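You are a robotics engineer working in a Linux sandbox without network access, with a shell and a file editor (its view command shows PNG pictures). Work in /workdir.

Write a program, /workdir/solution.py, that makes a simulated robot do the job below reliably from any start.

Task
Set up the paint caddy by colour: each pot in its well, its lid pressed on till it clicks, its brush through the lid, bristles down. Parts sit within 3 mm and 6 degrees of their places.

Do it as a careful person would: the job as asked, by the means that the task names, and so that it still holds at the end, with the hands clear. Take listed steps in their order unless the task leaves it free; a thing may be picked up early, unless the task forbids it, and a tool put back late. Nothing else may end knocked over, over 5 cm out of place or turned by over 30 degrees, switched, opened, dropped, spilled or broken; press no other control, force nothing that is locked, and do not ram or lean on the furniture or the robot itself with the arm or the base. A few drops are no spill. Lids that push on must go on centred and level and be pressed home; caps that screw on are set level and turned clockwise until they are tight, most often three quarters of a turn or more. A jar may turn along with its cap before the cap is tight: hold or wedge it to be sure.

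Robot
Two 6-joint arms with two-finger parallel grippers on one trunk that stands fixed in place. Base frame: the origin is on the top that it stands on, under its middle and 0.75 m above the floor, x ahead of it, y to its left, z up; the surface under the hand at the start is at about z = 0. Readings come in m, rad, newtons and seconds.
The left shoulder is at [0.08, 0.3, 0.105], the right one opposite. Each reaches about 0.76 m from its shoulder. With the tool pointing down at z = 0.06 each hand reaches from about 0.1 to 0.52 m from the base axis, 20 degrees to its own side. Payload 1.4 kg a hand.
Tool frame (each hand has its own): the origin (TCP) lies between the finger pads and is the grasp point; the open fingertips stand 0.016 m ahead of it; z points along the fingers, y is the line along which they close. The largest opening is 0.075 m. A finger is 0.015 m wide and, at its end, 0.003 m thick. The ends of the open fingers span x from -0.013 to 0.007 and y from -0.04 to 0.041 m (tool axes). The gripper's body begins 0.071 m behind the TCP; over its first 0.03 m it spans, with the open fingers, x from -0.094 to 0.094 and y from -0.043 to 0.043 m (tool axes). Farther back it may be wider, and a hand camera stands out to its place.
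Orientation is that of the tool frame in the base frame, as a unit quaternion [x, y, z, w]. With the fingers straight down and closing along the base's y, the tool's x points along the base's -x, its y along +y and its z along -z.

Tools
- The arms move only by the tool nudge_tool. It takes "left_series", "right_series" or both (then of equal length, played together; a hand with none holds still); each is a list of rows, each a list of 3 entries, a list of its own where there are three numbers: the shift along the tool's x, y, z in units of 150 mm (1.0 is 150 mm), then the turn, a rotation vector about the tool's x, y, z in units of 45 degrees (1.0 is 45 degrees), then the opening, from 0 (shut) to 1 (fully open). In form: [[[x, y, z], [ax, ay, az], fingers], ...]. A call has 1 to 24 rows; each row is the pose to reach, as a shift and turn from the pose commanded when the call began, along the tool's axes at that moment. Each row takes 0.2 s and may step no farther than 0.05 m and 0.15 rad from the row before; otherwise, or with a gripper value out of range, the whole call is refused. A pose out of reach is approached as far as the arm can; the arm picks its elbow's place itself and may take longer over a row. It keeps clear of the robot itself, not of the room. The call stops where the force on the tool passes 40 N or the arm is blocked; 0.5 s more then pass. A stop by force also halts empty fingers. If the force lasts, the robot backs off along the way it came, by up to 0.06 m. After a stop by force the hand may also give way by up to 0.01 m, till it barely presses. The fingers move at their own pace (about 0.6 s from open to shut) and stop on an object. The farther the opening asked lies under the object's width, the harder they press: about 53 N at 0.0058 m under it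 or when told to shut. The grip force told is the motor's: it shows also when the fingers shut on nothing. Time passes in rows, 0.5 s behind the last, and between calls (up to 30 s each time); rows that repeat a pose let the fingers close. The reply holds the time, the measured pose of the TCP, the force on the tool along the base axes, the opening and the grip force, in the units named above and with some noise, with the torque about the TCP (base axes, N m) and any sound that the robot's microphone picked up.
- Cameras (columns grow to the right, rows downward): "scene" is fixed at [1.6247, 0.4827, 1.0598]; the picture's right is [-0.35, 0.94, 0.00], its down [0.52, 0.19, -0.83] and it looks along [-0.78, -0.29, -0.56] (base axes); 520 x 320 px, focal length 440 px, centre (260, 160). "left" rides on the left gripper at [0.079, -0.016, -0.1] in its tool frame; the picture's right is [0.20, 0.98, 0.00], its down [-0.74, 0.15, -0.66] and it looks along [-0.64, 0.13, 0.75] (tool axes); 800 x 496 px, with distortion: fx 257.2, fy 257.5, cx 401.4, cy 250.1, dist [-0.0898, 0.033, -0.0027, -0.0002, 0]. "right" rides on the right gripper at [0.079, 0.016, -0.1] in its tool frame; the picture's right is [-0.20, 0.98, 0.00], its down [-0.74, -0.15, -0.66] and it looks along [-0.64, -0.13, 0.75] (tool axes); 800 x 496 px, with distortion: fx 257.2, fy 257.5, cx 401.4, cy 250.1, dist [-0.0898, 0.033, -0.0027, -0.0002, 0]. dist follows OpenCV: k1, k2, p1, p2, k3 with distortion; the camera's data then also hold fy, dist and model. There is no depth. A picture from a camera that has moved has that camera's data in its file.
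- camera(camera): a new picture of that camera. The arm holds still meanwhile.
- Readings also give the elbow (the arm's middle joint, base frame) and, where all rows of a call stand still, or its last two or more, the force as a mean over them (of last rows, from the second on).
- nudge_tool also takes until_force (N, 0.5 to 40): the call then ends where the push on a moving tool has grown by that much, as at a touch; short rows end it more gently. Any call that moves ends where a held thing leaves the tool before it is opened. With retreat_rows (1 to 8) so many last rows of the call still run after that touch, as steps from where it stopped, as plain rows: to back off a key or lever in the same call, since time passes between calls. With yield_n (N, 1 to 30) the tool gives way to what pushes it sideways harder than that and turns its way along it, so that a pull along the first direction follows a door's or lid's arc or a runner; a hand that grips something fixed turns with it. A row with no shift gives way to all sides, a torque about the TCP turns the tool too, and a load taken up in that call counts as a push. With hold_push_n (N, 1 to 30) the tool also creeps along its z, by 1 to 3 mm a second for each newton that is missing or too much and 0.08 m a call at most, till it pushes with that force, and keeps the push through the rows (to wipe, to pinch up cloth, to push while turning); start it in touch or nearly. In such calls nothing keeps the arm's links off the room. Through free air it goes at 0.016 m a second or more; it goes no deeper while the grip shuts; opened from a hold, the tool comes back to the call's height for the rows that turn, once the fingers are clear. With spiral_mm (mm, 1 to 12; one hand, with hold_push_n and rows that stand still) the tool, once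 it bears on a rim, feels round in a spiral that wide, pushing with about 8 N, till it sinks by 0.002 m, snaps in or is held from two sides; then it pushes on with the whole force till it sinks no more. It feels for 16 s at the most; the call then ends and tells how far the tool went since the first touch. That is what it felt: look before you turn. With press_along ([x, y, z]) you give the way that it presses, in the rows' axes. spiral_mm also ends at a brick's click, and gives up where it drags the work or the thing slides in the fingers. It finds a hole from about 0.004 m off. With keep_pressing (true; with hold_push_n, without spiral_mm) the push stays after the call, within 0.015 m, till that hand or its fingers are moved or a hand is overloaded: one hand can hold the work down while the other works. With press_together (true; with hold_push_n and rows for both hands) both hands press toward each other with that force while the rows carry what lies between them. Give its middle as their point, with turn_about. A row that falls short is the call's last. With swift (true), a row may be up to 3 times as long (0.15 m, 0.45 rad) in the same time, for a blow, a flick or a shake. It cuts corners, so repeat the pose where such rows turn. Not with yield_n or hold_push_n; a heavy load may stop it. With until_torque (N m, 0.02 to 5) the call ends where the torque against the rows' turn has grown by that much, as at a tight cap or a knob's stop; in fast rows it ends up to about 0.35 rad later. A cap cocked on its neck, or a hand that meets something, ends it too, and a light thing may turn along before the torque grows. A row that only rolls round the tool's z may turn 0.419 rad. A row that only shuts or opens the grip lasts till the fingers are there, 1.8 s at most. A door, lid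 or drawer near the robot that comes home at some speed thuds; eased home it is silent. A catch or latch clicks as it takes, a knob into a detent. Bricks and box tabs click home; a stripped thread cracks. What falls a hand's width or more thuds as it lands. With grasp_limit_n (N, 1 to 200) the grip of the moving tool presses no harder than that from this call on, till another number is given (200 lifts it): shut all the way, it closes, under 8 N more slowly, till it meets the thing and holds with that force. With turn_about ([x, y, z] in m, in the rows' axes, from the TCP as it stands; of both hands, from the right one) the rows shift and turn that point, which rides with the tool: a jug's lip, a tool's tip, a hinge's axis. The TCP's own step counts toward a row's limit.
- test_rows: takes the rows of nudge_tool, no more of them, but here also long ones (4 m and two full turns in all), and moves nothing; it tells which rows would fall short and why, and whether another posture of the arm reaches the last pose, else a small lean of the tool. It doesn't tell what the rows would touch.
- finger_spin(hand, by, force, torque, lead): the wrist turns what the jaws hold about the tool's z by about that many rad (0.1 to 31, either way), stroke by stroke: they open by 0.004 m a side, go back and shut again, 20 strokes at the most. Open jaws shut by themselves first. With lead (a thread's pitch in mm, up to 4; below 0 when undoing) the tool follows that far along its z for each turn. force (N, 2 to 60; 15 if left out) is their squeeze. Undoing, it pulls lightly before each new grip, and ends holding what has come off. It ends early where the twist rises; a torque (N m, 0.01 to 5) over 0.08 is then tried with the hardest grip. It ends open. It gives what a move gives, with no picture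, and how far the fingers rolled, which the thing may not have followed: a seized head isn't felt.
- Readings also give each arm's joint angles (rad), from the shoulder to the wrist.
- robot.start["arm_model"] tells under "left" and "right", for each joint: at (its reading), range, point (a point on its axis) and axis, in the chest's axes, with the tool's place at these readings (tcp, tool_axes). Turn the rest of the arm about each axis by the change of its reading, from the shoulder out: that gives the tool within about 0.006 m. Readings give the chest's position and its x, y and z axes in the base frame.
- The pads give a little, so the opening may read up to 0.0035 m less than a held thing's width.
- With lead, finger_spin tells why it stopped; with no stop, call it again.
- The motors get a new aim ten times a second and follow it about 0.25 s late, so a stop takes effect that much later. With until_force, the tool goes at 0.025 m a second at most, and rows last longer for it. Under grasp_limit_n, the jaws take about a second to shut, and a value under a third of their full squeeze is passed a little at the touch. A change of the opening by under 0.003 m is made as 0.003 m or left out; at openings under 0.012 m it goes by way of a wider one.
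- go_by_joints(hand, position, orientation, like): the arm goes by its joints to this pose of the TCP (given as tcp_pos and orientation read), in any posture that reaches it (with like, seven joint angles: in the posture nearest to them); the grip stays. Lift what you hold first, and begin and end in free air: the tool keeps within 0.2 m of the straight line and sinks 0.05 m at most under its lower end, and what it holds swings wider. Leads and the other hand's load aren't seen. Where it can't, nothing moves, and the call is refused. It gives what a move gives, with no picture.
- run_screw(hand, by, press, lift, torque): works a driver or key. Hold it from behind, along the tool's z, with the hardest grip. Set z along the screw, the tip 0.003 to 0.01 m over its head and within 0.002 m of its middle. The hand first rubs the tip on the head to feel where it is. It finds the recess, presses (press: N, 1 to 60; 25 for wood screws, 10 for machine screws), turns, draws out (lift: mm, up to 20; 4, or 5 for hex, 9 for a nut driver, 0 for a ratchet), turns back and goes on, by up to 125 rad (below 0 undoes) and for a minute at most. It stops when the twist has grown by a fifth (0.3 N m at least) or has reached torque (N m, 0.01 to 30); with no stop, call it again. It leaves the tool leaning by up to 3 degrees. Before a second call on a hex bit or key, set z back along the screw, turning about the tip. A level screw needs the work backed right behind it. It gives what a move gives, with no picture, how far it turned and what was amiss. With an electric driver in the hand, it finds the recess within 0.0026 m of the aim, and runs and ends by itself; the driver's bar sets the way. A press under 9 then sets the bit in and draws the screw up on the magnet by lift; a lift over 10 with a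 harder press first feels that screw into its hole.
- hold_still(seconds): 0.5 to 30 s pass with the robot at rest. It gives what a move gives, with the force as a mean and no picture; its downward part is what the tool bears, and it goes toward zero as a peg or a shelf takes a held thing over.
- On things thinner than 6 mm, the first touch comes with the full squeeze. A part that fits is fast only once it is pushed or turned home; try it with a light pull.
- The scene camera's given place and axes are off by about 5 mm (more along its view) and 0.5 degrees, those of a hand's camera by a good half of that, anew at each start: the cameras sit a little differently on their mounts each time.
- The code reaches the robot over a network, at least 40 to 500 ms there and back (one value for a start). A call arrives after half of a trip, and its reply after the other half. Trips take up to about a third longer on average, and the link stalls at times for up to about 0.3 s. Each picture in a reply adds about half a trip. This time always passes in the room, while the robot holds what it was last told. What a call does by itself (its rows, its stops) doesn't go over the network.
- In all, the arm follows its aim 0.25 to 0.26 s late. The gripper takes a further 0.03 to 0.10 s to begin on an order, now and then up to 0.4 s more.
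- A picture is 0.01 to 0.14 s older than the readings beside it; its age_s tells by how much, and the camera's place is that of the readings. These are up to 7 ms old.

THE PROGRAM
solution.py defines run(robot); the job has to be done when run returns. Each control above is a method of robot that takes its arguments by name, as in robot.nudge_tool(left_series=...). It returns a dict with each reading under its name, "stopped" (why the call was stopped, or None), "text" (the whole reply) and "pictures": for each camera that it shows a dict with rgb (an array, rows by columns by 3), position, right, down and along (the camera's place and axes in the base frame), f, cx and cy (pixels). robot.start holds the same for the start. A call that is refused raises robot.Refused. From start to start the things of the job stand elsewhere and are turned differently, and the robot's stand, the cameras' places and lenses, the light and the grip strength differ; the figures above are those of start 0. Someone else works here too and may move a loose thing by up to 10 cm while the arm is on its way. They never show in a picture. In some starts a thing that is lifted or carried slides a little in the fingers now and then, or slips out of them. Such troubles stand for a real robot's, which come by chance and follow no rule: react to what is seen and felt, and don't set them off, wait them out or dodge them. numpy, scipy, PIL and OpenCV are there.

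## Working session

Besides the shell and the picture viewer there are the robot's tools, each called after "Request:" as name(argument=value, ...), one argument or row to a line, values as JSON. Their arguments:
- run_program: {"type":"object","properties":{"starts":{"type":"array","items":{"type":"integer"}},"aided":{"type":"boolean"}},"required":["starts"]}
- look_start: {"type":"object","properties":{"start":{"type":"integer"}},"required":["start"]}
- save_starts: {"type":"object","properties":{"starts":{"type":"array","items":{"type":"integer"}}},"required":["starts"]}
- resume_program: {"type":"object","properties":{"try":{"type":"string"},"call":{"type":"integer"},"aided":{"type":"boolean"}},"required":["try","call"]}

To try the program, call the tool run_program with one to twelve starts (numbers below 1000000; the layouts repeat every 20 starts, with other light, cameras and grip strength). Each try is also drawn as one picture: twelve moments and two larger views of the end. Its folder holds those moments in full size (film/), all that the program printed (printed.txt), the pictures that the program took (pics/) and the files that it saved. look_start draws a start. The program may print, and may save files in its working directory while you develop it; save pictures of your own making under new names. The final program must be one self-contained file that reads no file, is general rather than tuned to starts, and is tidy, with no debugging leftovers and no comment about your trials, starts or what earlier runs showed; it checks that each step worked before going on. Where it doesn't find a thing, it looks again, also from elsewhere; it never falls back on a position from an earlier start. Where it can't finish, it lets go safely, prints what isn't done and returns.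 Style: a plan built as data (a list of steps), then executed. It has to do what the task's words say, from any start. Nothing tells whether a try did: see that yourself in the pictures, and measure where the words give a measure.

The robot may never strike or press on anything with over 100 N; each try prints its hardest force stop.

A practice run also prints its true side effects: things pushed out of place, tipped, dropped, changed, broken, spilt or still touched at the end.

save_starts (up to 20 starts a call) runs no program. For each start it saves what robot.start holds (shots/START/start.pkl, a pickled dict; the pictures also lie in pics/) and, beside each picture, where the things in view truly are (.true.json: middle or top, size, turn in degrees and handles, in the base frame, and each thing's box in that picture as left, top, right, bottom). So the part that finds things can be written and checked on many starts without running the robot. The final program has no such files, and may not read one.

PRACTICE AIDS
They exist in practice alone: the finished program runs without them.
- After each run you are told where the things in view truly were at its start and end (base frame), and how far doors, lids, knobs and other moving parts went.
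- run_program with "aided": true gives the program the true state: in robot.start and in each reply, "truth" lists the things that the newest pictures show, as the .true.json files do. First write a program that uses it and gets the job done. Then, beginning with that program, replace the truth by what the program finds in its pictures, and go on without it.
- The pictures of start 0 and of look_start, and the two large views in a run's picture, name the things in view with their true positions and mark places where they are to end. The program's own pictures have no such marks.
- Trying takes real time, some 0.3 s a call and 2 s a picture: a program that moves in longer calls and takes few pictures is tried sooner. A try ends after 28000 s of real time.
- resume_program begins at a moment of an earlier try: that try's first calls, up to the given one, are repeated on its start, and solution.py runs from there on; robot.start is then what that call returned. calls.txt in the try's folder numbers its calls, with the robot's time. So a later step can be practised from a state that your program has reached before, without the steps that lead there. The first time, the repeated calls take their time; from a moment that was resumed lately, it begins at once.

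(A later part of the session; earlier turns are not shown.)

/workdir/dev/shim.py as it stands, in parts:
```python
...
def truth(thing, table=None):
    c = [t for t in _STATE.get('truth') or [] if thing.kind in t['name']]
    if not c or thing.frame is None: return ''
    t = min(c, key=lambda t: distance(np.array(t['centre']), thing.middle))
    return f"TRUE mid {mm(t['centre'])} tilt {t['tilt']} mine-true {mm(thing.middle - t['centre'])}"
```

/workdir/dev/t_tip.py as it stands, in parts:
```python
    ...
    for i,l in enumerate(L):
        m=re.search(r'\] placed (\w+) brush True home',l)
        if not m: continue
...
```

Request:
run_program(
  starts=[318,338,358,331,336,328],
  aided=true,
)

```text
start 318: the program ran to its end; ended at 825 s after 665 calls; force stops 0; side effects: none; picture: runs/020_start318/film.png
truly, at the start (base frame, m): non-spill pot middle [0.242, -0.188, 0.037], turned -62.0 degrees; stubby brush middle [0.4, 0.2, 0.084], turned -180.0 degrees; non-spill pot middle [0.371, -0.06, 0.037], turned 30.0 degrees; stubby brush middle [0.4, 0.05, 0.084], turned 180.0 degrees; non-spill pot middle [0.125, -0.157, 0.033], turned -134.0 degrees; stubby brush middle [0.4, 0.15, 0.084], turned 180.0 degrees; non-spill pot middle [0.277, -0.08, 0.037], turned -180.0 degrees; stubby brush middle [0.4, 0.25, 0.084], turned 180.0 degrees; non-spill pot middle [0.189, -0.08, 0.037], turned -180.0 degrees; stubby brush middle [0.4, 0.0, 0.084], turned -180.0 degrees; non-spill pot middle [0.316, -0.174, 0.037], turned 179.0 degrees; stubby brush middle [0.4, 0.1, 0.084], turned -180.0 degrees; funnel lid middle [0.277, 0.33, 0.017], turned -180.0 degrees; funnel lid middle [0.189, 0.415, 0.017], turned -180.0 degrees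; funnel lid middle [0.347, 0.353, 0.017], turned 89.0 degrees; funnel lid middle [0.189, 0.33, 0.017], turned -180.0 degrees
truly, at the end (base frame, m): non-spill pot middle [0.216, 0.037, 0.045], turned -34.0 degrees; stubby brush middle [0.216, 0.037, 0.096], turned 159.0 degrees; non-spill pot middle [0.216, 0.124, 0.045], turned 60.0 degrees; stubby brush middle [0.217, 0.123, 0.096], turned 157.0 degrees; non-spill pot middle [0.216, 0.212, 0.045], turned -178.0 degrees; stubby brush middle [0.217, 0.211, 0.096], turned 172.0 degrees; non-spill pot middle [0.304, 0.037, 0.045], turned -177.0 degrees; stubby brush middle [0.304, 0.037, 0.096], turned 158.0 degrees; non-spill pot middle [0.305, 0.125, 0.045], turned -149.0 degrees; stubby brush middle [0.306, 0.125, 0.096], turned -149.0 degrees; non-spill pot middle [0.304, 0.213, 0.045], turned -174.0 degrees; stubby brush middle [0.305, 0.214, 0.096], turned 173.0 degrees; funnel lid middle [0.216, 0.037, 0.069], turned 113.0 degrees; funnel lid middle [0.216, 0.124, 0.069], turned 59.0 degrees; funnel lid middle [0.216, 0.212, 0.069], turned 59.0 degrees; funnel lid middle [0.304, 0.037, 0.069], turned 59.0 degrees
yellow pot: things have moved
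The caddy is set up.
real 1598 cpu 86 sim 825

start 338: the program ran to its end; ended at 947 s after 687 calls; force stops 0; side effects: none; picture: runs/020_start338/film.png
truly, at the start (base frame, m): non-spill pot middle [0.242, -0.188, 0.037], turned -62.0 degrees; stubby brush middle [0.4, 0.2, 0.084], turned -180.0 degrees; non-spill pot middle [0.371, -0.06, 0.037], turned 30.0 degrees; stubby brush middle [0.4, 0.05, 0.084], turned 180.0 degrees; non-spill pot middle [0.125, -0.157, 0.033], turned -134.0 degrees; stubby brush middle [0.4, 0.15, 0.084], turned 180.0 degrees; non-spill pot middle [0.277, -0.08, 0.037], turned -180.0 degrees; stubby brush middle [0.4, 0.25, 0.084], turned 180.0 degrees; non-spill pot middle [0.189, -0.08, 0.037], turned -180.0 degrees; stubby brush middle [0.4, 0.0, 0.084], turned -180.0 degrees; non-spill pot middle [0.316, -0.174, 0.037], turned 179.0 degrees; stubby brush middle [0.4, 0.1, 0.084], turned -180.0 degrees; funnel lid middle [0.277, 0.33, 0.017], turned -180.0 degrees; funnel lid middle [0.189, 0.415, 0.017], turned -180.0 degrees; funnel lid middle [0.347, 0.353, 0.017], turned 89.0 degrees; funnel lid middle [0.189, 0.33, 0.017], turned -180.0 degrees
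truly, at the end (base frame, m): non-spill pot middle [0.215, 0.037, 0.045], turned -25.0 degrees; stubby brush middle [0.215, 0.037, 0.096], turned 150.0 degrees; non-spill pot middle [0.216, 0.124, 0.045], turned 53.0 degrees; stubby brush middle [0.217, 0.123, 0.096], turned 157.0 degrees; non-spill pot middle [0.215, 0.213, 0.045], turned 142.0 degrees; stubby brush middle [0.214, 0.213, 0.096], turned 159.0 degrees; non-spill pot middle [0.304, 0.036, 0.045], turned -172.0 degrees; stubby brush middle [0.305, 0.036, 0.096], turned 173.0 degrees; non-spill pot middle [0.304, 0.124, 0.045], turned -151.0 degrees; stubby brush middle [0.303, 0.125, 0.096], turned -142.0 degrees; non-spill pot middle [0.305, 0.212, 0.045], turned 180.0 degrees; stubby brush middle [0.305, 0.213, 0.096], turned -126.0 degrees; funnel lid middle [0.215, 0.037, 0.069], turned 112.0 degrees; funnel lid middle [0.216, 0.124, 0.069], turned 46.0 degrees; funnel lid middle [0.215, 0.213, 0.069], turned 66.0 degrees; funnel lid middle [0.304, 0.036, 0.069], turned 83.0 degrees
yellow pot: the fingers met something
The caddy is set up.
real 1751 cpu 81 sim 947

start 358: the program ran to its end; ended at 952 s after 699 calls; force stops 0; side effects: none; picture: runs/020_start358/film.png
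truly, at the start (base frame, m): non-spill pot middle [0.242, -0.188, 0.037], turned -62.0 degrees; stubby brush middle [0.4, 0.2, 0.084], turned -180.0 degrees; non-spill pot middle [0.371, -0.06, 0.037], turned 30.0 degrees; stubby brush middle [0.4, 0.05, 0.084], turned 180.0 degrees; non-spill pot middle [0.125, -0.157, 0.033], turned -134.0 degrees; stubby brush middle [0.4, 0.15, 0.084], turned 180.0 degrees; non-spill pot middle [0.277, -0.08, 0.037], turned -180.0 degrees; stubby brush middle [0.4, 0.25, 0.084], turned 180.0 degrees; non-spill pot middle [0.189, -0.08, 0.037], turned -180.0 degrees; stubby brush middle [0.4, 0.0, 0.084], turned -180.0 degrees; non-spill pot middle [0.316, -0.174, 0.037], turned 179.0 degrees; stubby brush middle [0.4, 0.1, 0.084], turned -180.0 degrees; funnel lid middle [0.277, 0.33, 0.017], turned -180.0 degrees; funnel lid middle [0.189, 0.415, 0.017], turned -180.0 degrees; funnel lid middle [0.347, 0.353, 0.017], turned 89.0 degrees; funnel lid middle [0.189, 0.33, 0.017], turned -180.0 degrees
truly, at the end (base frame, m): non-spill pot middle [0.215, 0.037, 0.045], turned -30.0 degrees; stubby brush middle [0.214, 0.038, 0.096], turned 151.0 degrees; non-spill pot middle [0.216, 0.125, 0.045], turned 53.0 degrees; stubby brush middle [0.217, 0.124, 0.096], turned 156.0 degrees; non-spill pot middle [0.216, 0.213, 0.045], turned 142.0 degrees; stubby brush middle [0.215, 0.213, 0.096], turned 172.0 degrees; non-spill pot middle [0.303, 0.036, 0.045], turned -173.0 degrees; stubby brush middle [0.304, 0.037, 0.096], turned 173.0 degrees; non-spill pot middle [0.305, 0.124, 0.045], turned -150.0 degrees; stubby brush middle [0.306, 0.124, 0.096], turned -142.0 degrees; non-spill pot middle [0.305, 0.213, 0.045], turned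 -174.0 degrees; stubby brush middle [0.304, 0.213, 0.096], turned -127.0 degrees; funnel lid middle [0.215, 0.037, 0.069], turned 107.0 degrees; funnel lid middle [0.216, 0.125, 0.069], turned 59.0 degrees; funnel lid middle [0.216, 0.213, 0.069], turned 66.0 degrees; funnel lid middle [0.303, 0.036, 0.069], turned 75.0 degrees
The caddy is set up.
real 1767 cpu 78 sim 952

start 331: the program ran to its end; ended at 822 s after 723 calls; force stops 0; side effects: none; picture: runs/020_start331/film.png
truly, at the start (base frame, m): non-spill pot middle [0.417, 0.194, 0.037], turned -177.0 degrees; stubby brush middle [0.25, -0.15, 0.084], turned 0.0 degrees; non-spill pot middle [0.285, 0.13, 0.037], turned 0.0 degrees; stubby brush middle [0.25, 0.0, 0.084], turned 0.0 degrees; non-spill pot middle [0.516, 0.281, 0.035], turned -178.0 degrees; stubby brush middle [0.25, -0.1, 0.084], turned 0.0 degrees; non-spill pot middle [0.373, 0.13, 0.037], turned 0.0 degrees; stubby brush middle [0.25, -0.2, 0.084], turned 0.0 degrees; non-spill pot middle [0.461, 0.13, 0.037], turned 0.0 degrees; stubby brush middle [0.25, 0.05, 0.084], turned 0.0 degrees; non-spill pot middle [0.241, 0.218, 0.037], turned -176.0 degrees; stubby brush middle [0.25, -0.05, 0.084], turned 0.0 degrees; funnel lid middle [0.373, -0.28, 0.017], turned 0.0 degrees; funnel lid middle [0.473, -0.384, 0.017], turned 68.0 degrees; funnel lid middle [0.196, -0.343, 0.017], turned -35.0 degrees; funnel lid middle [0.461, -0.28, 0.017], turned 0.0 degrees
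truly, at the end (base frame, m): non-spill pot middle [0.435, 0.014, 0.045], turned -141.0 degrees; stubby brush middle [0.434, 0.014, 0.096], turned 32.0 degrees; non-spill pot middle [0.435, -0.075, 0.045], turned -15.0 degrees; stubby brush middle [0.435, -0.075, 0.096], turned -51.0 degrees; non-spill pot middle [0.433, -0.163, 0.045], turned 128.0 degrees; stubby brush middle [0.433, -0.163, 0.096], turned -60.0 degrees; stubby brush middle [0.344, 0.014, 0.096], turned 25.0 degrees; non-spill pot middle [0.345, -0.075, 0.045], turned -39.0 degrees; stubby brush middle [0.346, -0.076, 0.096], turned -23.0 degrees; non-spill pot middle [0.345, -0.163, 0.045], turned 115.0 degrees; stubby brush middle [0.344, -0.163, 0.096], turned -29.0 degrees; funnel lid middle [0.435, 0.014, 0.069], turned 7.0 degrees; funnel lid middle [0.435, -0.075, 0.069], turned 106.0 degrees; funnel lid middle [0.433, -0.163, 0.069], turned 33.0 degrees; funnel lid middle [0.345, 0.013, 0.069], turned 61.0 degrees; funnel lid middle [0.345, -0.075, 0.069], turned -23.0 degrees
The caddy is set up.
real 1526 cpu 81 sim 822

start 336: the program ran to its end; ended at 838 s after 640 calls; force stops 0; side effects: none; picture: runs/020_start336/film.png
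truly, at the start (base frame, m): non-spill pot middle [0.427, 0.303, 0.037], turned 36.0 degrees; stubby brush middle [0.25, -0.15, 0.084], turned 0.0 degrees; non-spill pot middle [0.298, 0.131, 0.037], turned 45.0 degrees; stubby brush middle [0.25, 0.0, 0.084], turned 0.0 degrees; non-spill pot middle [0.461, 0.215, 0.037], turned 0.0 degrees; stubby brush middle [0.25, -0.1, 0.084], turned 0.0 degrees; non-spill pot middle [0.373, 0.13, 0.037], turned 0.0 degrees; stubby brush middle [0.25, -0.2, 0.084], turned 0.0 degrees; non-spill pot middle [0.461, 0.13, 0.037], turned 0.0 degrees; stubby brush middle [0.25, 0.05, 0.084], turned 0.0 degrees; non-spill pot middle [0.227, 0.269, 0.037], turned -35.0 degrees; stubby brush middle [0.25, -0.05, 0.084], turned 0.0 degrees; funnel lid middle [0.373, -0.28, 0.017], turned 0.0 degrees; funnel lid middle [0.455, -0.34, 0.017], turned 95.0 degrees; funnel lid middle [0.189, -0.359, 0.017], turned 106.0 degrees; funnel lid middle [0.471, -0.255, 0.017], turned -91.0 degrees
truly, at the end (base frame, m): non-spill pot middle [0.435, 0.014, 0.045], turned -2.0 degrees; stubby brush middle [0.435, 0.013, 0.096], turned -45.0 degrees; non-spill pot middle [0.434, -0.075, 0.045], turned 37.0 degrees; stubby brush middle [0.434, -0.075, 0.096], turned -45.0 degrees; non-spill pot middle [0.434, -0.163, 0.045], turned -24.0 degrees; stubby brush middle [0.435, -0.164, 0.096], turned -53.0 degrees; non-spill pot middle [0.346, 0.013, 0.045], turned -23.0 degrees; stubby brush middle [0.347, 0.014, 0.096], turned 15.0 degrees; non-spill pot middle [0.346, -0.076, 0.045], turned -47.0 degrees; stubby brush middle [0.345, -0.076, 0.096], turned -23.0 degrees; non-spill pot middle [0.346, -0.164, 0.045], turned -133.0 degrees;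 stubby brush middle [0.345, -0.163, 0.096], turned -30.0 degrees; funnel lid middle [0.435, 0.014, 0.069], turned 14.0 degrees; funnel lid middle [0.434, -0.075, 0.069], turned 116.0 degrees; funnel lid middle [0.434, -0.163, 0.069], turned 173.0 degrees; funnel lid middle [0.346, 0.013, 0.069], turned -92.0 degrees
The caddy is set up.
real 1606 cpu 81 sim 838

start 328: the program ran to its end; ended at 935 s after 580 calls; force stops 0; side effects: none; picture: runs/020_start328/film.png
truly, at the start (base frame, m): non-spill pot middle [0.373, 0.215, 0.037], turned 0.0 degrees; stubby brush middle [0.25, -0.15, 0.084], turned 0.0 degrees; non-spill pot middle [0.185, 0.181, 0.037], turned -54.0 degrees; stubby brush middle [0.25, 0.0, 0.084], turned 0.0 degrees; non-spill pot middle [0.431, 0.288, 0.037], turned 115.0 degrees; stubby brush middle [0.25, -0.1, 0.084], turned 0.0 degrees; non-spill pot middle [0.373, 0.13, 0.037], turned 0.0 degrees; stubby brush middle [0.25, -0.2, 0.084], turned 0.0 degrees; non-spill pot middle [0.461, 0.13, 0.037], turned 0.0 degrees; stubby brush middle [0.25, 0.05, 0.084], turned 0.0 degrees; non-spill pot middle [0.269, 0.235, 0.037], turned -33.0 degrees; stubby brush middle [0.25, -0.05, 0.084], turned 0.0 degrees; funnel lid middle [0.373, -0.28, 0.017], turned 0.0 degrees; funnel lid middle [0.441, -0.4, 0.017], turned 59.0 degrees; funnel lid middle [0.224, -0.4, 0.017], turned 167.0 degrees; funnel lid middle [0.495, -0.271, 0.017], turned 127.0 degrees
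truly, at the end (base frame, m): non-spill pot middle [0.434, 0.014, 0.045], turned -15.0 degrees; stubby brush middle [0.434, 0.014, 0.096], turned 31.0 degrees; non-spill pot middle [0.434, -0.075, 0.045], turned -100.0 degrees; stubby brush middle [0.435, -0.075, 0.096], turned -51.0 degrees; non-spill pot middle [0.434, -0.163, 0.045], turned 92.0 degrees; stubby brush middle [0.435, -0.164, 0.096], turned -53.0 degrees; non-spill pot middle [0.345, 0.014, 0.045], turned -23.0 degrees; stubby brush middle [0.345, 0.014, 0.096], turned 24.0 degrees; non-spill pot middle [0.346, -0.075, 0.045], turned -38.0 degrees; stubby brush middle [0.347, -0.075, 0.096], turned -23.0 degrees; non-spill pot middle [0.346, -0.163, 0.045], turned -100.0 degrees; stubby brush middle [0.347, -0.163, 0.096], turned -29.0 degrees; funnel lid middle [0.434, 0.014, 0.069], turned 38.0 degrees; funnel lid middle [0.434, -0.075, 0.069], turned 104.0 degrees; funnel lid middle [0.434, -0.163, 0.069], turned -133.0 degrees; funnel lid middle [0.345, 0.014, 0.069], turned -164.0 degrees
The caddy is set up.
real 1561 cpu 67 sim 935
```

```bash
cd /workdir; for s in 318 338 358 331 336 328; do echo "== $s";  grep -h "placed .* brush\|TROUBLE\|BLOCKED\|REPLY\|drift\|MOVED" runs/020_start$s/dbg.txt | grep -v "heard: snap" | sed 's/mine-true.*//; s/placed //; s/True home //; s/TRUE mid//' | tr -s ' ' | cut -c1-120 | awk '/drift/{d=$0; sub(/^[^]]*] /,"",d); next} {print $0, ($0~/brush/)?d:""}'; done
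```

```text
== 318
[71 p20 134s] MOVED yellow pot [ 107.8 -160. 34.9] -> [ 117.5 -153.4 11.2] ax[-14.2 1.3] 
[179 p36 267s] MOVED yellow pot [ 110.6 -152.8 38.3] -> [ 78.7 -125.8 3.4] ax[ 0. -0.] 
[179 p36 267s] TROUBLE None 
[425 p69 581s] green brush True [304. 37. 96.] tilt 0  drift [0.3 0.4 0. ] meant [-0.1 -0.5 1.1] got [0.6 0.6 0. ]
[463 p74 619s] blue brush True [306. 125. 96.] tilt 1  drift [0.5 1. 0. ] meant [ 0.4 -1.6 2.2] got [1.3 0.2 0. ]
[498 p79 654s] purple brush True [305. 214. 96.] tilt 0  drift [0.4 1.2 0. ] meant [ 0.1 -1. 0.4] got [0.4 0.5 0. ]
[536 p84 694s] red brush False [214. 36. 96.] tilt 3  drift [1. 1.3 0. ] meant [-0.4 -2.4 2.1] got [ 1.5 -0.9 0. ]
[581 p89 736s] red brush True [216. 37. 96.] tilt 0  drift [1.1 1.6 0. ] meant [-0.3 -1.7 0.9] got [1. 0.3 0. ]
[620 p93 775s] REPLY nudge_tool None ["left hand out of reach, approached as far as the arm can: row 1 (row 1: the arm c 
[624 p94 778s] orange brush True [217. 123. 96.] tilt 1  drift [1.2 2.1 0. ] meant [-0.2 -2.9 2. ] got [ 1.1 -0. 0. ]
[662 p99 817s] yellow brush True [217. 211. 96.] tilt 0  drift [1.2 1.9 0. ] meant [-0.5 -2.8 0.5] got [ 0.7 -1.2 0. ]
== 338
[63 p18 130s] MOVED yellow pot [322.8 353.9 29.6] -> [ 119.1 -155.8 9.8] ax[-13.8 1.5] 
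[175 p34 282s] TROUBLE None 
[315 p53 489s] left 12.6 red lid BLOCKED 
[424 p69 639s] green brush True [305. 36. 96.] tilt 0  drift [ 0.2 -0.2 0. ] meant [0.2 0.1 0.4] got [ 0.6 -0.4 0. ]
[455 p74 677s] blue brush True [303. 125. 96.] tilt 0  drift [-0.1 -0.1 0. ] meant [-0.3 0.2 -0.5] got [-0.9 0.3 0. ]
[490 p79 718s] purple brush True [305. 213. 96.] tilt 0  drift [0.3 0.2 0. ] meant [ 0.2 -0.4 0.9] got [1. 0.2 0. ]
[526 p84 762s] red brush False [214. 38. 96.] tilt 3  drift [ 0.6 -0.5 0. ] meant [-0.2 -0.8 2. ] got [ 0.8 -2.2 0.1]
[566 p89 805s] red brush True [215. 37. 96.] tilt 0  drift [ 0.6 -0.4 0. ] meant [-0.3 0.3 0.3] got [0.3 0.1 0. ]
[603 p94 848s] orange brush True [217. 123. 96.] tilt 0  drift [ 0.7 -0.3 0. ] meant [ 0.2 -0.5 1.8] got [ 1.1 -0.7 0. ]
[644 p99 894s] yellow brush False [215. 213. 96.] tilt 3  drift [ 0.9 -0.4 0. ] meant [ 0.3 -0.6 1.9] got [ 1.4 -1.1 0. ]
[684 p104 938s] yellow brush True [214. 213. 96.] tilt 0  drift [ 0.3 -0.1 0. ] meant [-1. 0.4 0.4] got [-1.4 0.7 0. ]
== 358
[420 p66 629s] green brush True [304. 37. 96.] tilt 0  drift [-0. 0.2 0. ] meant [-0.2 -0.3 0.6] got [-0.3 0.2 0. ]
[460 p71 674s] blue brush True [306. 125. 96.] tilt 0  drift [0.6 0.4 0. ] meant [ 0.1 -1.1 1.2] got [ 1.7 -0.4 0. ]
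[495 p76 717s] purple brush True [304. 213. 96.] tilt 0  drift [0.9 0.5 0. ] meant [-0.3 -0.5 1.1] got [1. 0.1 0. ]
[533 p81 762s] red brush False [215. 39. 96.] tilt 3  drift [0.6 0. 0. ] meant [-0.6 -1.5 1.6] got [-0.5 -2.1 0.1]
[573 p86 806s] red brush True [214. 38. 96.] tilt 0  drift [0.2 0.4 0. ] meant [-0.1 -0.2 0.9] got [-0.6 0.7 0. ]
[614 p91 852s] orange brush True [217. 124. 96.] tilt 0  drift [0.4 0.7 0. ] meant [ 0.4 -1.3 1. ] got [ 1. -0.1 0. ]
[655 p96 899s] yellow brush False [217. 211. 96.] tilt 0  drift [0.7 0.3 0. ] meant [ 0.1 -1.1 0.8] got [ 1.3 -1.5 0. ]
[696 p101 943s] yellow brush True [215. 213. 96.] tilt 0  drift [0.3 0.6 0. ] meant [-0.4 -0.7 0.3] got [-0.6 0.3 0. ]
== 331
[411 p66 522s] yellow brush True [ 433. -163. 96.] tilt 0  drift [-0. -0.5 0. ] meant [-0.3 0.6 -2.5] got [-0.3 -0.6 0. ]
[451 p71 561s] orange brush True [435. -75. 96.] tilt 0  drift [ 0.2 -1.2 0. ] meant [ 0.2 1. -0.8] got [ 0.6 -1.1 0. ]
[484 p76 600s] red brush False [435. 15. 96.] tilt 0  drift [0.4 0.6 0. ] meant [ 0.1 0.5 -0.1] got [1. 2. 0.]
[526 p81 635s] red brush False [436. 15. 96.] tilt 2  drift [0.3 0.4 0. ] meant [-0. -1.1 1.1] got [ 0.1 -1.1 0.1]
[568 p86 670s] red brush True [434. 14. 96.] tilt 0  drift [0.1 0.7 0. ] meant [-0. -0.5 0.8] got [-0.3 0.7 0. ]
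[603 p91 708s] purple brush True [ 344. -163. 96.] tilt 0  drift [-0.1 -1.4 0. ] meant [-0.6 1.3 -0.1] got [-1.1 -0.4 0. ]
[635 p96 739s] blue brush True [346. -76. 96.] tilt 0  drift [-0. -1.9 0. ] meant [-0. 1.5 0.5] got [ 0.1 -1.1 0. ]
[672 p101 776s] green brush False [346. 15. 96.] tilt 0  drift [ 0.4 -1.2 0. ] meant [0.5 2. 0.6] got [1.5 1.9 0. ]
[720 p106 815s] green brush True [344. 14. 96.] tilt 2  drift [-0.2 -0.6 0. ] meant [0.1 1.1 0.6] got [-0.9 1.5 0. ]
== 336
[311 p52 447s] left 11.8 purple lid BLOCKED 
[324 p54 459s] left 12.1 purple lid BLOCKED 
[337 p56 472s] left 11.5 purple lid BLOCKED 
[348 p58 485s] left 11.5 purple lid BLOCKED 
[465 p74 638s] yellow brush True [ 435. -164. 96.] tilt 0  drift [ 0.1 -0.3 0. ] meant [-0.4 -0.3 0. ] got [-0.1 -1. 0. ]
[501 p79 679s] orange brush True [434. -75. 96.] tilt 0  drift [ 0.2 -0.6 0. ] meant [-0.5 -0. 0.8] got [-0.2 -1. 0. ]
[534 p84 716s] red brush True [435. 13. 96.] tilt 0  drift [ 0.9 -0.5 0. ] meant [-0. 1.1 1.2] got [1.9 0.6 0. ]
[566 p89 751s] purple brush True [ 345. -163. 96.] tilt 0  drift [ 0.6 -1. 0. ] meant [-1.1 0.8 0.1] got [-1. -0.9 0. ]
[597 p94 786s] blue brush True [345. -76. 96.] tilt 0  drift [ 0.4 -1.4 0. ] meant [-0.8 0.6 -0.4] got [-0.5 -1.4 0. ]
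[637 p99 828s] green brush True [347. 14. 96.] tilt 0  drift [ 0.7 -1.5 0. ] meant [0.2 2.3 0.9] got [1.2 0.7 0. ]
== 328
[410 p66 684s] yellow brush True [ 435. -164. 96.] tilt 0  drift [-0.1 -0.1 0. ] meant [ 0.1 -0.3 -0.7] got [-0.2 -0.7 0. ]
[444 p71 732s] orange brush True [435. -75. 96.] tilt 0  drift [-0.4 -0.5 0. ] meant [1.4 0.3 1. ] got [ 0.6 -0.6 0. ]
[478 p76 785s] red brush True [434. 14. 96.] tilt 0  drift [0.2 0.5 0. ] meant [-0.4 -0.3 0.4] got [0. 1. 0.]
[511 p81 836s] purple brush True [ 347. -163. 96.] tilt 0  drift [-0.4 -0.5 0. ] meant [0.2 0.2 1. ] got [-0.1 -0.3 0. ]
[545 p86 882s] blue brush True [347. -75. 96.] tilt 0  drift [-0. -0.7 0. ] meant [ 0.1 0.4 -0.3] got [ 0.6 -0.7 0. ]
[577 p91 926s] green brush True [345. 14. 96.] tilt 0  drift [-0.2 -0.4 0. ] meant [-0.2 0.6 -0.8] got [-0.6 0.6 0. ]
```

```bash
cd /workdir; n=$(grep TROUBLE runs/020_start338/dbg.txt | head -1 | cut -d' ' -f1 | tr -d '['); awk -F'[[ ]' -v n=$n '$2>=n-12 && $2<=n+14' runs/020_start338/dbg.txt | grep -v "sight\|gap \|search\|verify\|check" | cut -c1-190
```

```text
[163 p32 265s]    turn [ 0.8 -0.  30.9] [ 9.6 -6.3  1.7] [1.3 5.2 1. ]
[164 p32 266s]    sink 26.0 [ 0.5  0.3 26.7] [ 9.5 -6.3  1.7] [1.1 2.2 0.8]
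[165 p32 267s]    sink 20.7 [ 0.3 -0.2 21.9] [ 8.4 -4.7  1.9] [-0.6 -2.3 -1.5]
[166 p32 268s]    sink 15.9 [ 0.5  1.5 19.5] [16.4 -8.9  2.9] [1.6 3.8 1. ]
[167 p32 269s]    sink 13.5 [-0.6 -1.1 10.9] [10.7 -8.   1.5] [-0.6 -0.2 -0.5]
[168 p32 270s]    sink 4.9 [0.3 0.3 7.2] [19.6 -9.   1.4] [1.9 2.3 0.4]
[169 p32 271s]    sink 1.2 [-0.6  0.1  3.7] [19.5 -9.2  1.4] [0.2 0.3 0.2]
[170 p32 272s]    sink 0.0 [ 0.4 -0.4  1.1] [ 21.2 -10.4  -0.3] [-0.4 -0.2 -0.1]
[170 p32 272s] left 1.1 orange pot 
[173 p33 275s] placed orange pot True home True TRUE mid [216. 125.  45.] tilt 0 mine-true [-13.5   1.2  -0. ]
[173 p33 275s] CHECKPOINT 173
[173 p33 275s] choose yellow pot [ 119.1 -155.8    9.8] ax[-13.8   1.5] right cost 12.7 tilt 35.0 yaw 158.0  [201.4 215.   17. ]
[173 p33 275s] go right 2 [[200.0, 120.0, 114.0], [113.0, -157.0, 111.0]]
[175 p34 282s] pick yellow pot [ 120.2 -156.2    5.9] ax[-12.1  -1.3] change [48.3 29.5  5.5  2.4 -2.6 -3.8] hand off [-57.9 -38.8 -15.2  -2.2   4.2  60.8]
[175 p34 282s] CHECKPOINT 175
[175 p34 282s] TROUBLE None
[176 p34 285s] choose yellow pot [ 120.2 -156.2    5.9] ax[-12.1  -1.3] right cost 12.8 tilt 35.0 yaw 158.0  [201.4 215.   17. ]
[176 p34 285s] go right 2 [[115.0, -155.0, 161.0], [116.0, -159.0, 107.0]]
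[178 p35 287s] pick yellow pot [ 119.5 -155.5    4.8] ax[-12.4  -1.2] change [-1.3 -5.3 -0.2 -0.9  0.8 -1.2] hand off [-18.3  -2.4  -4.5   0.8  -1.7  57.8]
[179 p35 289s]    turn [ 0.1  0.  52.2] [3.7 4.2 1.9] [1.2 1.  1.2]
[180 p35 290s]    sink 41.3 [ 0.1 -0.4 41.1] [ 3.4  4.3 -0. ] [-0.4  1.3  1. ]
[181 p35 291s]    sink 35.2 [-0.3 -0.4 35.3] [3.7 4.1 1.9] [-0.4  0.8 -0.3]
[182 p35 292s]    sink 23.3 [ 0.2  0.3 24. ] [7.6 1.4 3. ] [-0.1 -0.2  1.4]
[183 p35 294s]    sink 12.0 [-0.4 -0.6 12.1] [9.6 1.  2.6] [0.5 0.8 0.6]
[184 p35 295s]    sink 0.1 [-0.5  0.4  0.9] [15.7 -2.4  5.3] [ 0.1 -0.2  1.7]
[186 p35 298s] go right 2 [[114.0, -159.0, 122.0], [200.0, 210.0, 151.0]]
[188 p36 304s] load yellow pot <60 s0.94 c0.71> swell 0.04 slip [-4.3 41.8  3.3 -1.2 -0.  -0.3]
[188 p36 304s] hover yellow pot [-0.6 -7.  92.2] ax[0.9 2.5] TRUE mid [215. 207. 138.] tilt 2 mine-true [-13.8   2.2  -0.8]
```

```bash
cd /workdir; awk -F'[[ ]' '$2>=612 && $2<=624' runs/020_start318/dbg.txt | grep -v "sight\|gap \|search\|verify\|check" | cut -c1-420; echo; grep "placed purple pot\|caddy" runs/020_start336/dbg.txt | cut -c1-140;  awk -F'[[ ]' '$2>=298 && $2<=366' runs/020_start336/dbg.txt | grep -v "sight\|gap \|search\|   turn\| go " | cut -c1-150 | awk '/sink/{k[n++%4]=$0; next} {if(/left/){for(i=n-4;i<n;i++)print k[i%4]}; print}'
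```

```text
[612 p93 768s]    sink 1.7 [ 0.5 -0.3  2.8] [-1.8  0.7  2.6] [ 0.4 -1.4  3. ]
[613 p93 769s]    sink 0.0 [ 1.1 -0.5  2.7] [-4.  -2.7  4.8] [ 1.1 -1.3  3.3]
[614 p93 770s]    sink 0.0 [ 1.  -1.4  2.6] [-11.6  -8.3   5.8] [-0.9  0.1  6.3]
[615 p93 770s]    sink 0.0 [ 1.3 -1.4  2.5] [-15.4 -11.2   5. ] [0.  1.  6.8]
[616 p93 771s]    sink 0.0 [ 1.1 -1.5  2.1] [-20.  -16.1   4.5] [-1.   0.7  9.4]
[617 p93 772s]    sink 2.1 [ 1.1 -1.4  2. ] [-20.1 -15.4   7.1] [-0.3  0.   4. ]
[618 p93 773s]    sink 2.0 [ 1.2 -1.2  2. ] [-20.2 -15.4   7.1] [-0.1 -0.2  6. ]
[619 p93 774s]    sink 2.0 [ 0.9 -1.3  2. ] [-21.1 -12.6   6.5] [-0.3  0.9  3. ]
[619 p93 774s] left 2.0 orange brush 
[620 p93 775s] REPLY nudge_tool None ["left hand out of reach, approached as far as the arm can: row 1 (row 1: the arm can't take that pose from this posture; short by 0.0 m and 0.052 rad)"]
[624 p94 778s] top orange brush [ 1.5 -0.   0. ] lid [0. 0.]
[624 p94 778s] drift [1.2 2.1 0. ] meant [-0.2 -2.9  2. ] got [ 1.1 -0.   0. ]
[624 p94 778s] placed orange brush True home True TRUE mid [217. 123.  96.] tilt 1 mine-true [-13.7   3.8  -0.4]
[624 p94 778s] CHECKPOINT 624
[624 p94 778s] choose yellow brush [387.3 152.7   8.9] ax[0.  0.1] left cost 4.9 tilt 30.0 yaw -22.0  [202.  214.8  21. ]
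[624 p94 778s] go left 2 [[199.0, 132.0, 218.0], [383.0, 155.0, 204.0]]

[33 p13 78s] caddy [376.6 -77.8  37. ] ax[0. 0.] ['purple', 'blue', 'green', 'yellow', 'orange', 'red'] [array([17.1, -1.6,  3.1, 37.8, 14. 
[141 p29 220s] placed purple pot True home True TRUE mid [ 346. -164.   45.] tilt 0 mine-true [-14.9  -1.5   0.2]
[301 p51 438s] load purple lid <37 s0.95 c0.56> swell -0.04 slip [ 2.6 -1.2 -0.6 -0.1 -0.4 -0.8]
[301 p51 438s] verify purple pot <9 s1.00 c0.18>
[301 p51 438s] hover purple lid [ 0.1 -2.  52.7] ax[0.3 1.2] TRUE mid [ 434. -162.   69.] tilt 0 mine-true [-102.5   -5.2   52.4]
[303 p52 439s] near purple lid [-0.1 -0.9 37.1] ax[0.4 1. ] TRUE mid [ 434. -162.   69.] tilt 0 mine-true [-103.5   -4.    37.5]
[308 p52 444s]    sink 10.1 [-0.1 -0.1 10.7] [ 3.9 -1.2  3.6] [1.2 1.  0.8]
[309 p52 445s]    sink 6.7 [ 0.6  0.2 10.3] [  9.2 -12.2   1.9] [ 2.  -0.3  3.9]
[310 p52 446s]    sink 6.3 [ 0.1  0.5 10. ] [  9.6 -18.9   4. ] [-1.7 -0.4  4.5]
[311 p52 447s]    sink 6.0 [0.3 0.2 9.8] [ 11.6 -17.6   1.5] [ 0.9 -0.5  6.1]
[311 p52 447s] left 11.8 purple lid BLOCKED
[314 p53 450s] load purple lid <42 s1.00 c0.60> swell -0.05 slip [ 1.1  5.7 -0.3  0.   0.  -0.2]
[314 p53 450s] verify purple pot <14 s1.00 c0.28>
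[314 p53 450s] hover purple lid [-0.1  1.2 56.3] ax[-0.3 -0.1] TRUE mid [ 434. -162.   69.] tilt 0 mine-true [-102.7   -2.2   55.9]
[316 p54 452s] near purple lid [-1.2  0.7 39. ] ax[-0.  0.] TRUE mid [ 434. -162.   69.] tilt 0 mine-true [-104.1   -3.7   38.8]
[321 p54 456s]    sink 12.0 [-0.8 -0.4 12.6] [-0.3  5.6 -1.5] [-0.5 -0.3  0.3]
[322 p54 458s]    sink 12.0 [ 1.6  0.1 11.5] [ 3.2 -1.8 -1.2] [1.9 1.  1. ]
[323 p54 458s]    sink 7.5 [ 1.1  0.3 10.4] [ 2.2  0.2 -1.9] [0.6 0.1 4.9]
[324 p54 459s]    sink 6.4 [ 0.3 -0.3 10.1] [ 3.1 -6.2 -3.4] [-0.1  0.1  7.4]
[324 p54 459s] left 12.1 purple lid BLOCKED
[327 p55 462s] load purple lid <40 s1.00 c0.57> swell -0.05 slip [ 1.1 -3.  -0.3 -0.  -0.1  0.1]
[327 p55 462s] verify purple pot <12 s1.00 c0.24>
[327 p55 462s] hover purple lid [-3.1  0.5 53. ] ax[ 0.7 -0.3] TRUE mid [ 434. -162.   69.] tilt 0 mine-true [-103.8   -3.    52.7]
[329 p56 464s] near purple lid [-0.2  0.8 38.2] ax[ 0.4 -0.3] TRUE mid [ 434. -162.   69.] tilt 0 mine-true [-103.3   -2.5   38.1]
[334 p56 469s]    sink 12.6 [-0.3  0.5 13.9] [ 1.7 -4.6 -0.3] [-1.6 -0.9  0.1]
[335 p56 470s]    sink 9.9 [-0.2  0.3  9.8] [-0.7 -3.5 -2.2] [ 0.5 -0.1  3.1]
[336 p56 471s]    sink 5.8 [ 0.4 -0.6  9.7] [ 0.4 -5.1 -4.2] [ 0.3 -0.5  4.6]
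[337 p56 472s]    sink 5.7 [-0.2  0.   9.5] [ 0.3 -5.2 -4.2] [ 0.2  0.9 11. ]
[337 p56 472s] left 11.5 purple lid BLOCKED
[340 p57 477s] load purple lid <41 s1.00 c0.59> swell -0.04 slip [ 1.5 -8.5 -0.4 -0.4 -0.   0.3]
[340 p57 477s] verify purple pot <13 s1.00 c0.26>
[340 p57 477s] hover purple lid [ 0.6 -1.8 57.6] ax[-0.5  0.2] TRUE mid [ 434. -162.   69.] tilt 0 mine-true [-103.    -3.6   57.3]
[342 p58 479s] near purple lid [-0.6  0.4 41.2] ax[-0.3  0.3] TRUE mid [ 434. -162.   69.] tilt 0 mine-true [-103.2   -3.5   40.7]
[345 p58 482s]    sink 17.5 [ 0.   0.2 17.5] [ 0.4 -3.3  0.7] [-0.1 -0.5  0.8]
[346 p58 483s]    sink 13.5 [ 0.1  0.5 13.5] [ 1.9 -4.9  3.3] [0.2 0.  1.1]
[347 p58 484s]    sink 9.5 [ 0.3 -0.6  9.8] [-0.9 -4.7  0.6] [0.6 1.  3. ]
[348 p58 485s]    sink 5.8 [-0.4  0.8  9.5] [ 0.4 -3.7  3.5] [0.4 0.3 6.8]
[348 p58 485s] left 11.5 purple lid BLOCKED
[351 p59 490s] load purple lid <40 s1.00 c0.57> swell -0.01 slip [ 0.1  5.9 -0.   0.3  0.1 -0.3]
[351 p59 490s] verify purple pot <11 s1.00 c0.22>
[351 p59 490s] hover purple lid [-2.1  3.3 55.8] ax[1.1 0.3] TRUE mid [ 434. -162.   69.] tilt 0 mine-true [-105.5   -1.7   55.4]
[353 p60 492s] near purple lid [-2.1  0.8 35.2] ax[0.9 0.2] TRUE mid [ 434. -162.   69.] tilt 0 mine-true [-104.4   -4.1   35.2]
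[361 p60 499s]    sink 0.0 [0.7 0.3 0.4] [ 11.6 -14.6  -7.6] [0.6 0.5 1.1]
[362 p60 500s]    sink 0.4 [0.6 0.2 0.3] [ 11.6 -14.6  -7.6] [1.5 0.2 0.9]
[363 p60 501s]    sink 0.3 [0.6 0.1 0.4] [ 11.6 -14.5  -7.6] [0.7 0.  0.6]
[364 p60 502s]    sink 0.4 [ 0.7  0.5 -0.2] [ 11.6 -14.6  -7.6] [1.5 0.5 3.8]
[364 p60 502s] left 1.8 purple lid 
[365 p60 504s] press 15 [-1.3 -0.6 -0.7] ax[-0.6 -0.7] [-0.4  0.6 12.3] 3
[366 p60 505s] REPLY nudge_tool None ['heard: snap']
[366 p60 505s] press 20 [-2.   0.4 -2.4] ax[-0.5 -0.9] [-1.6 -0.3 19.5] 4
```

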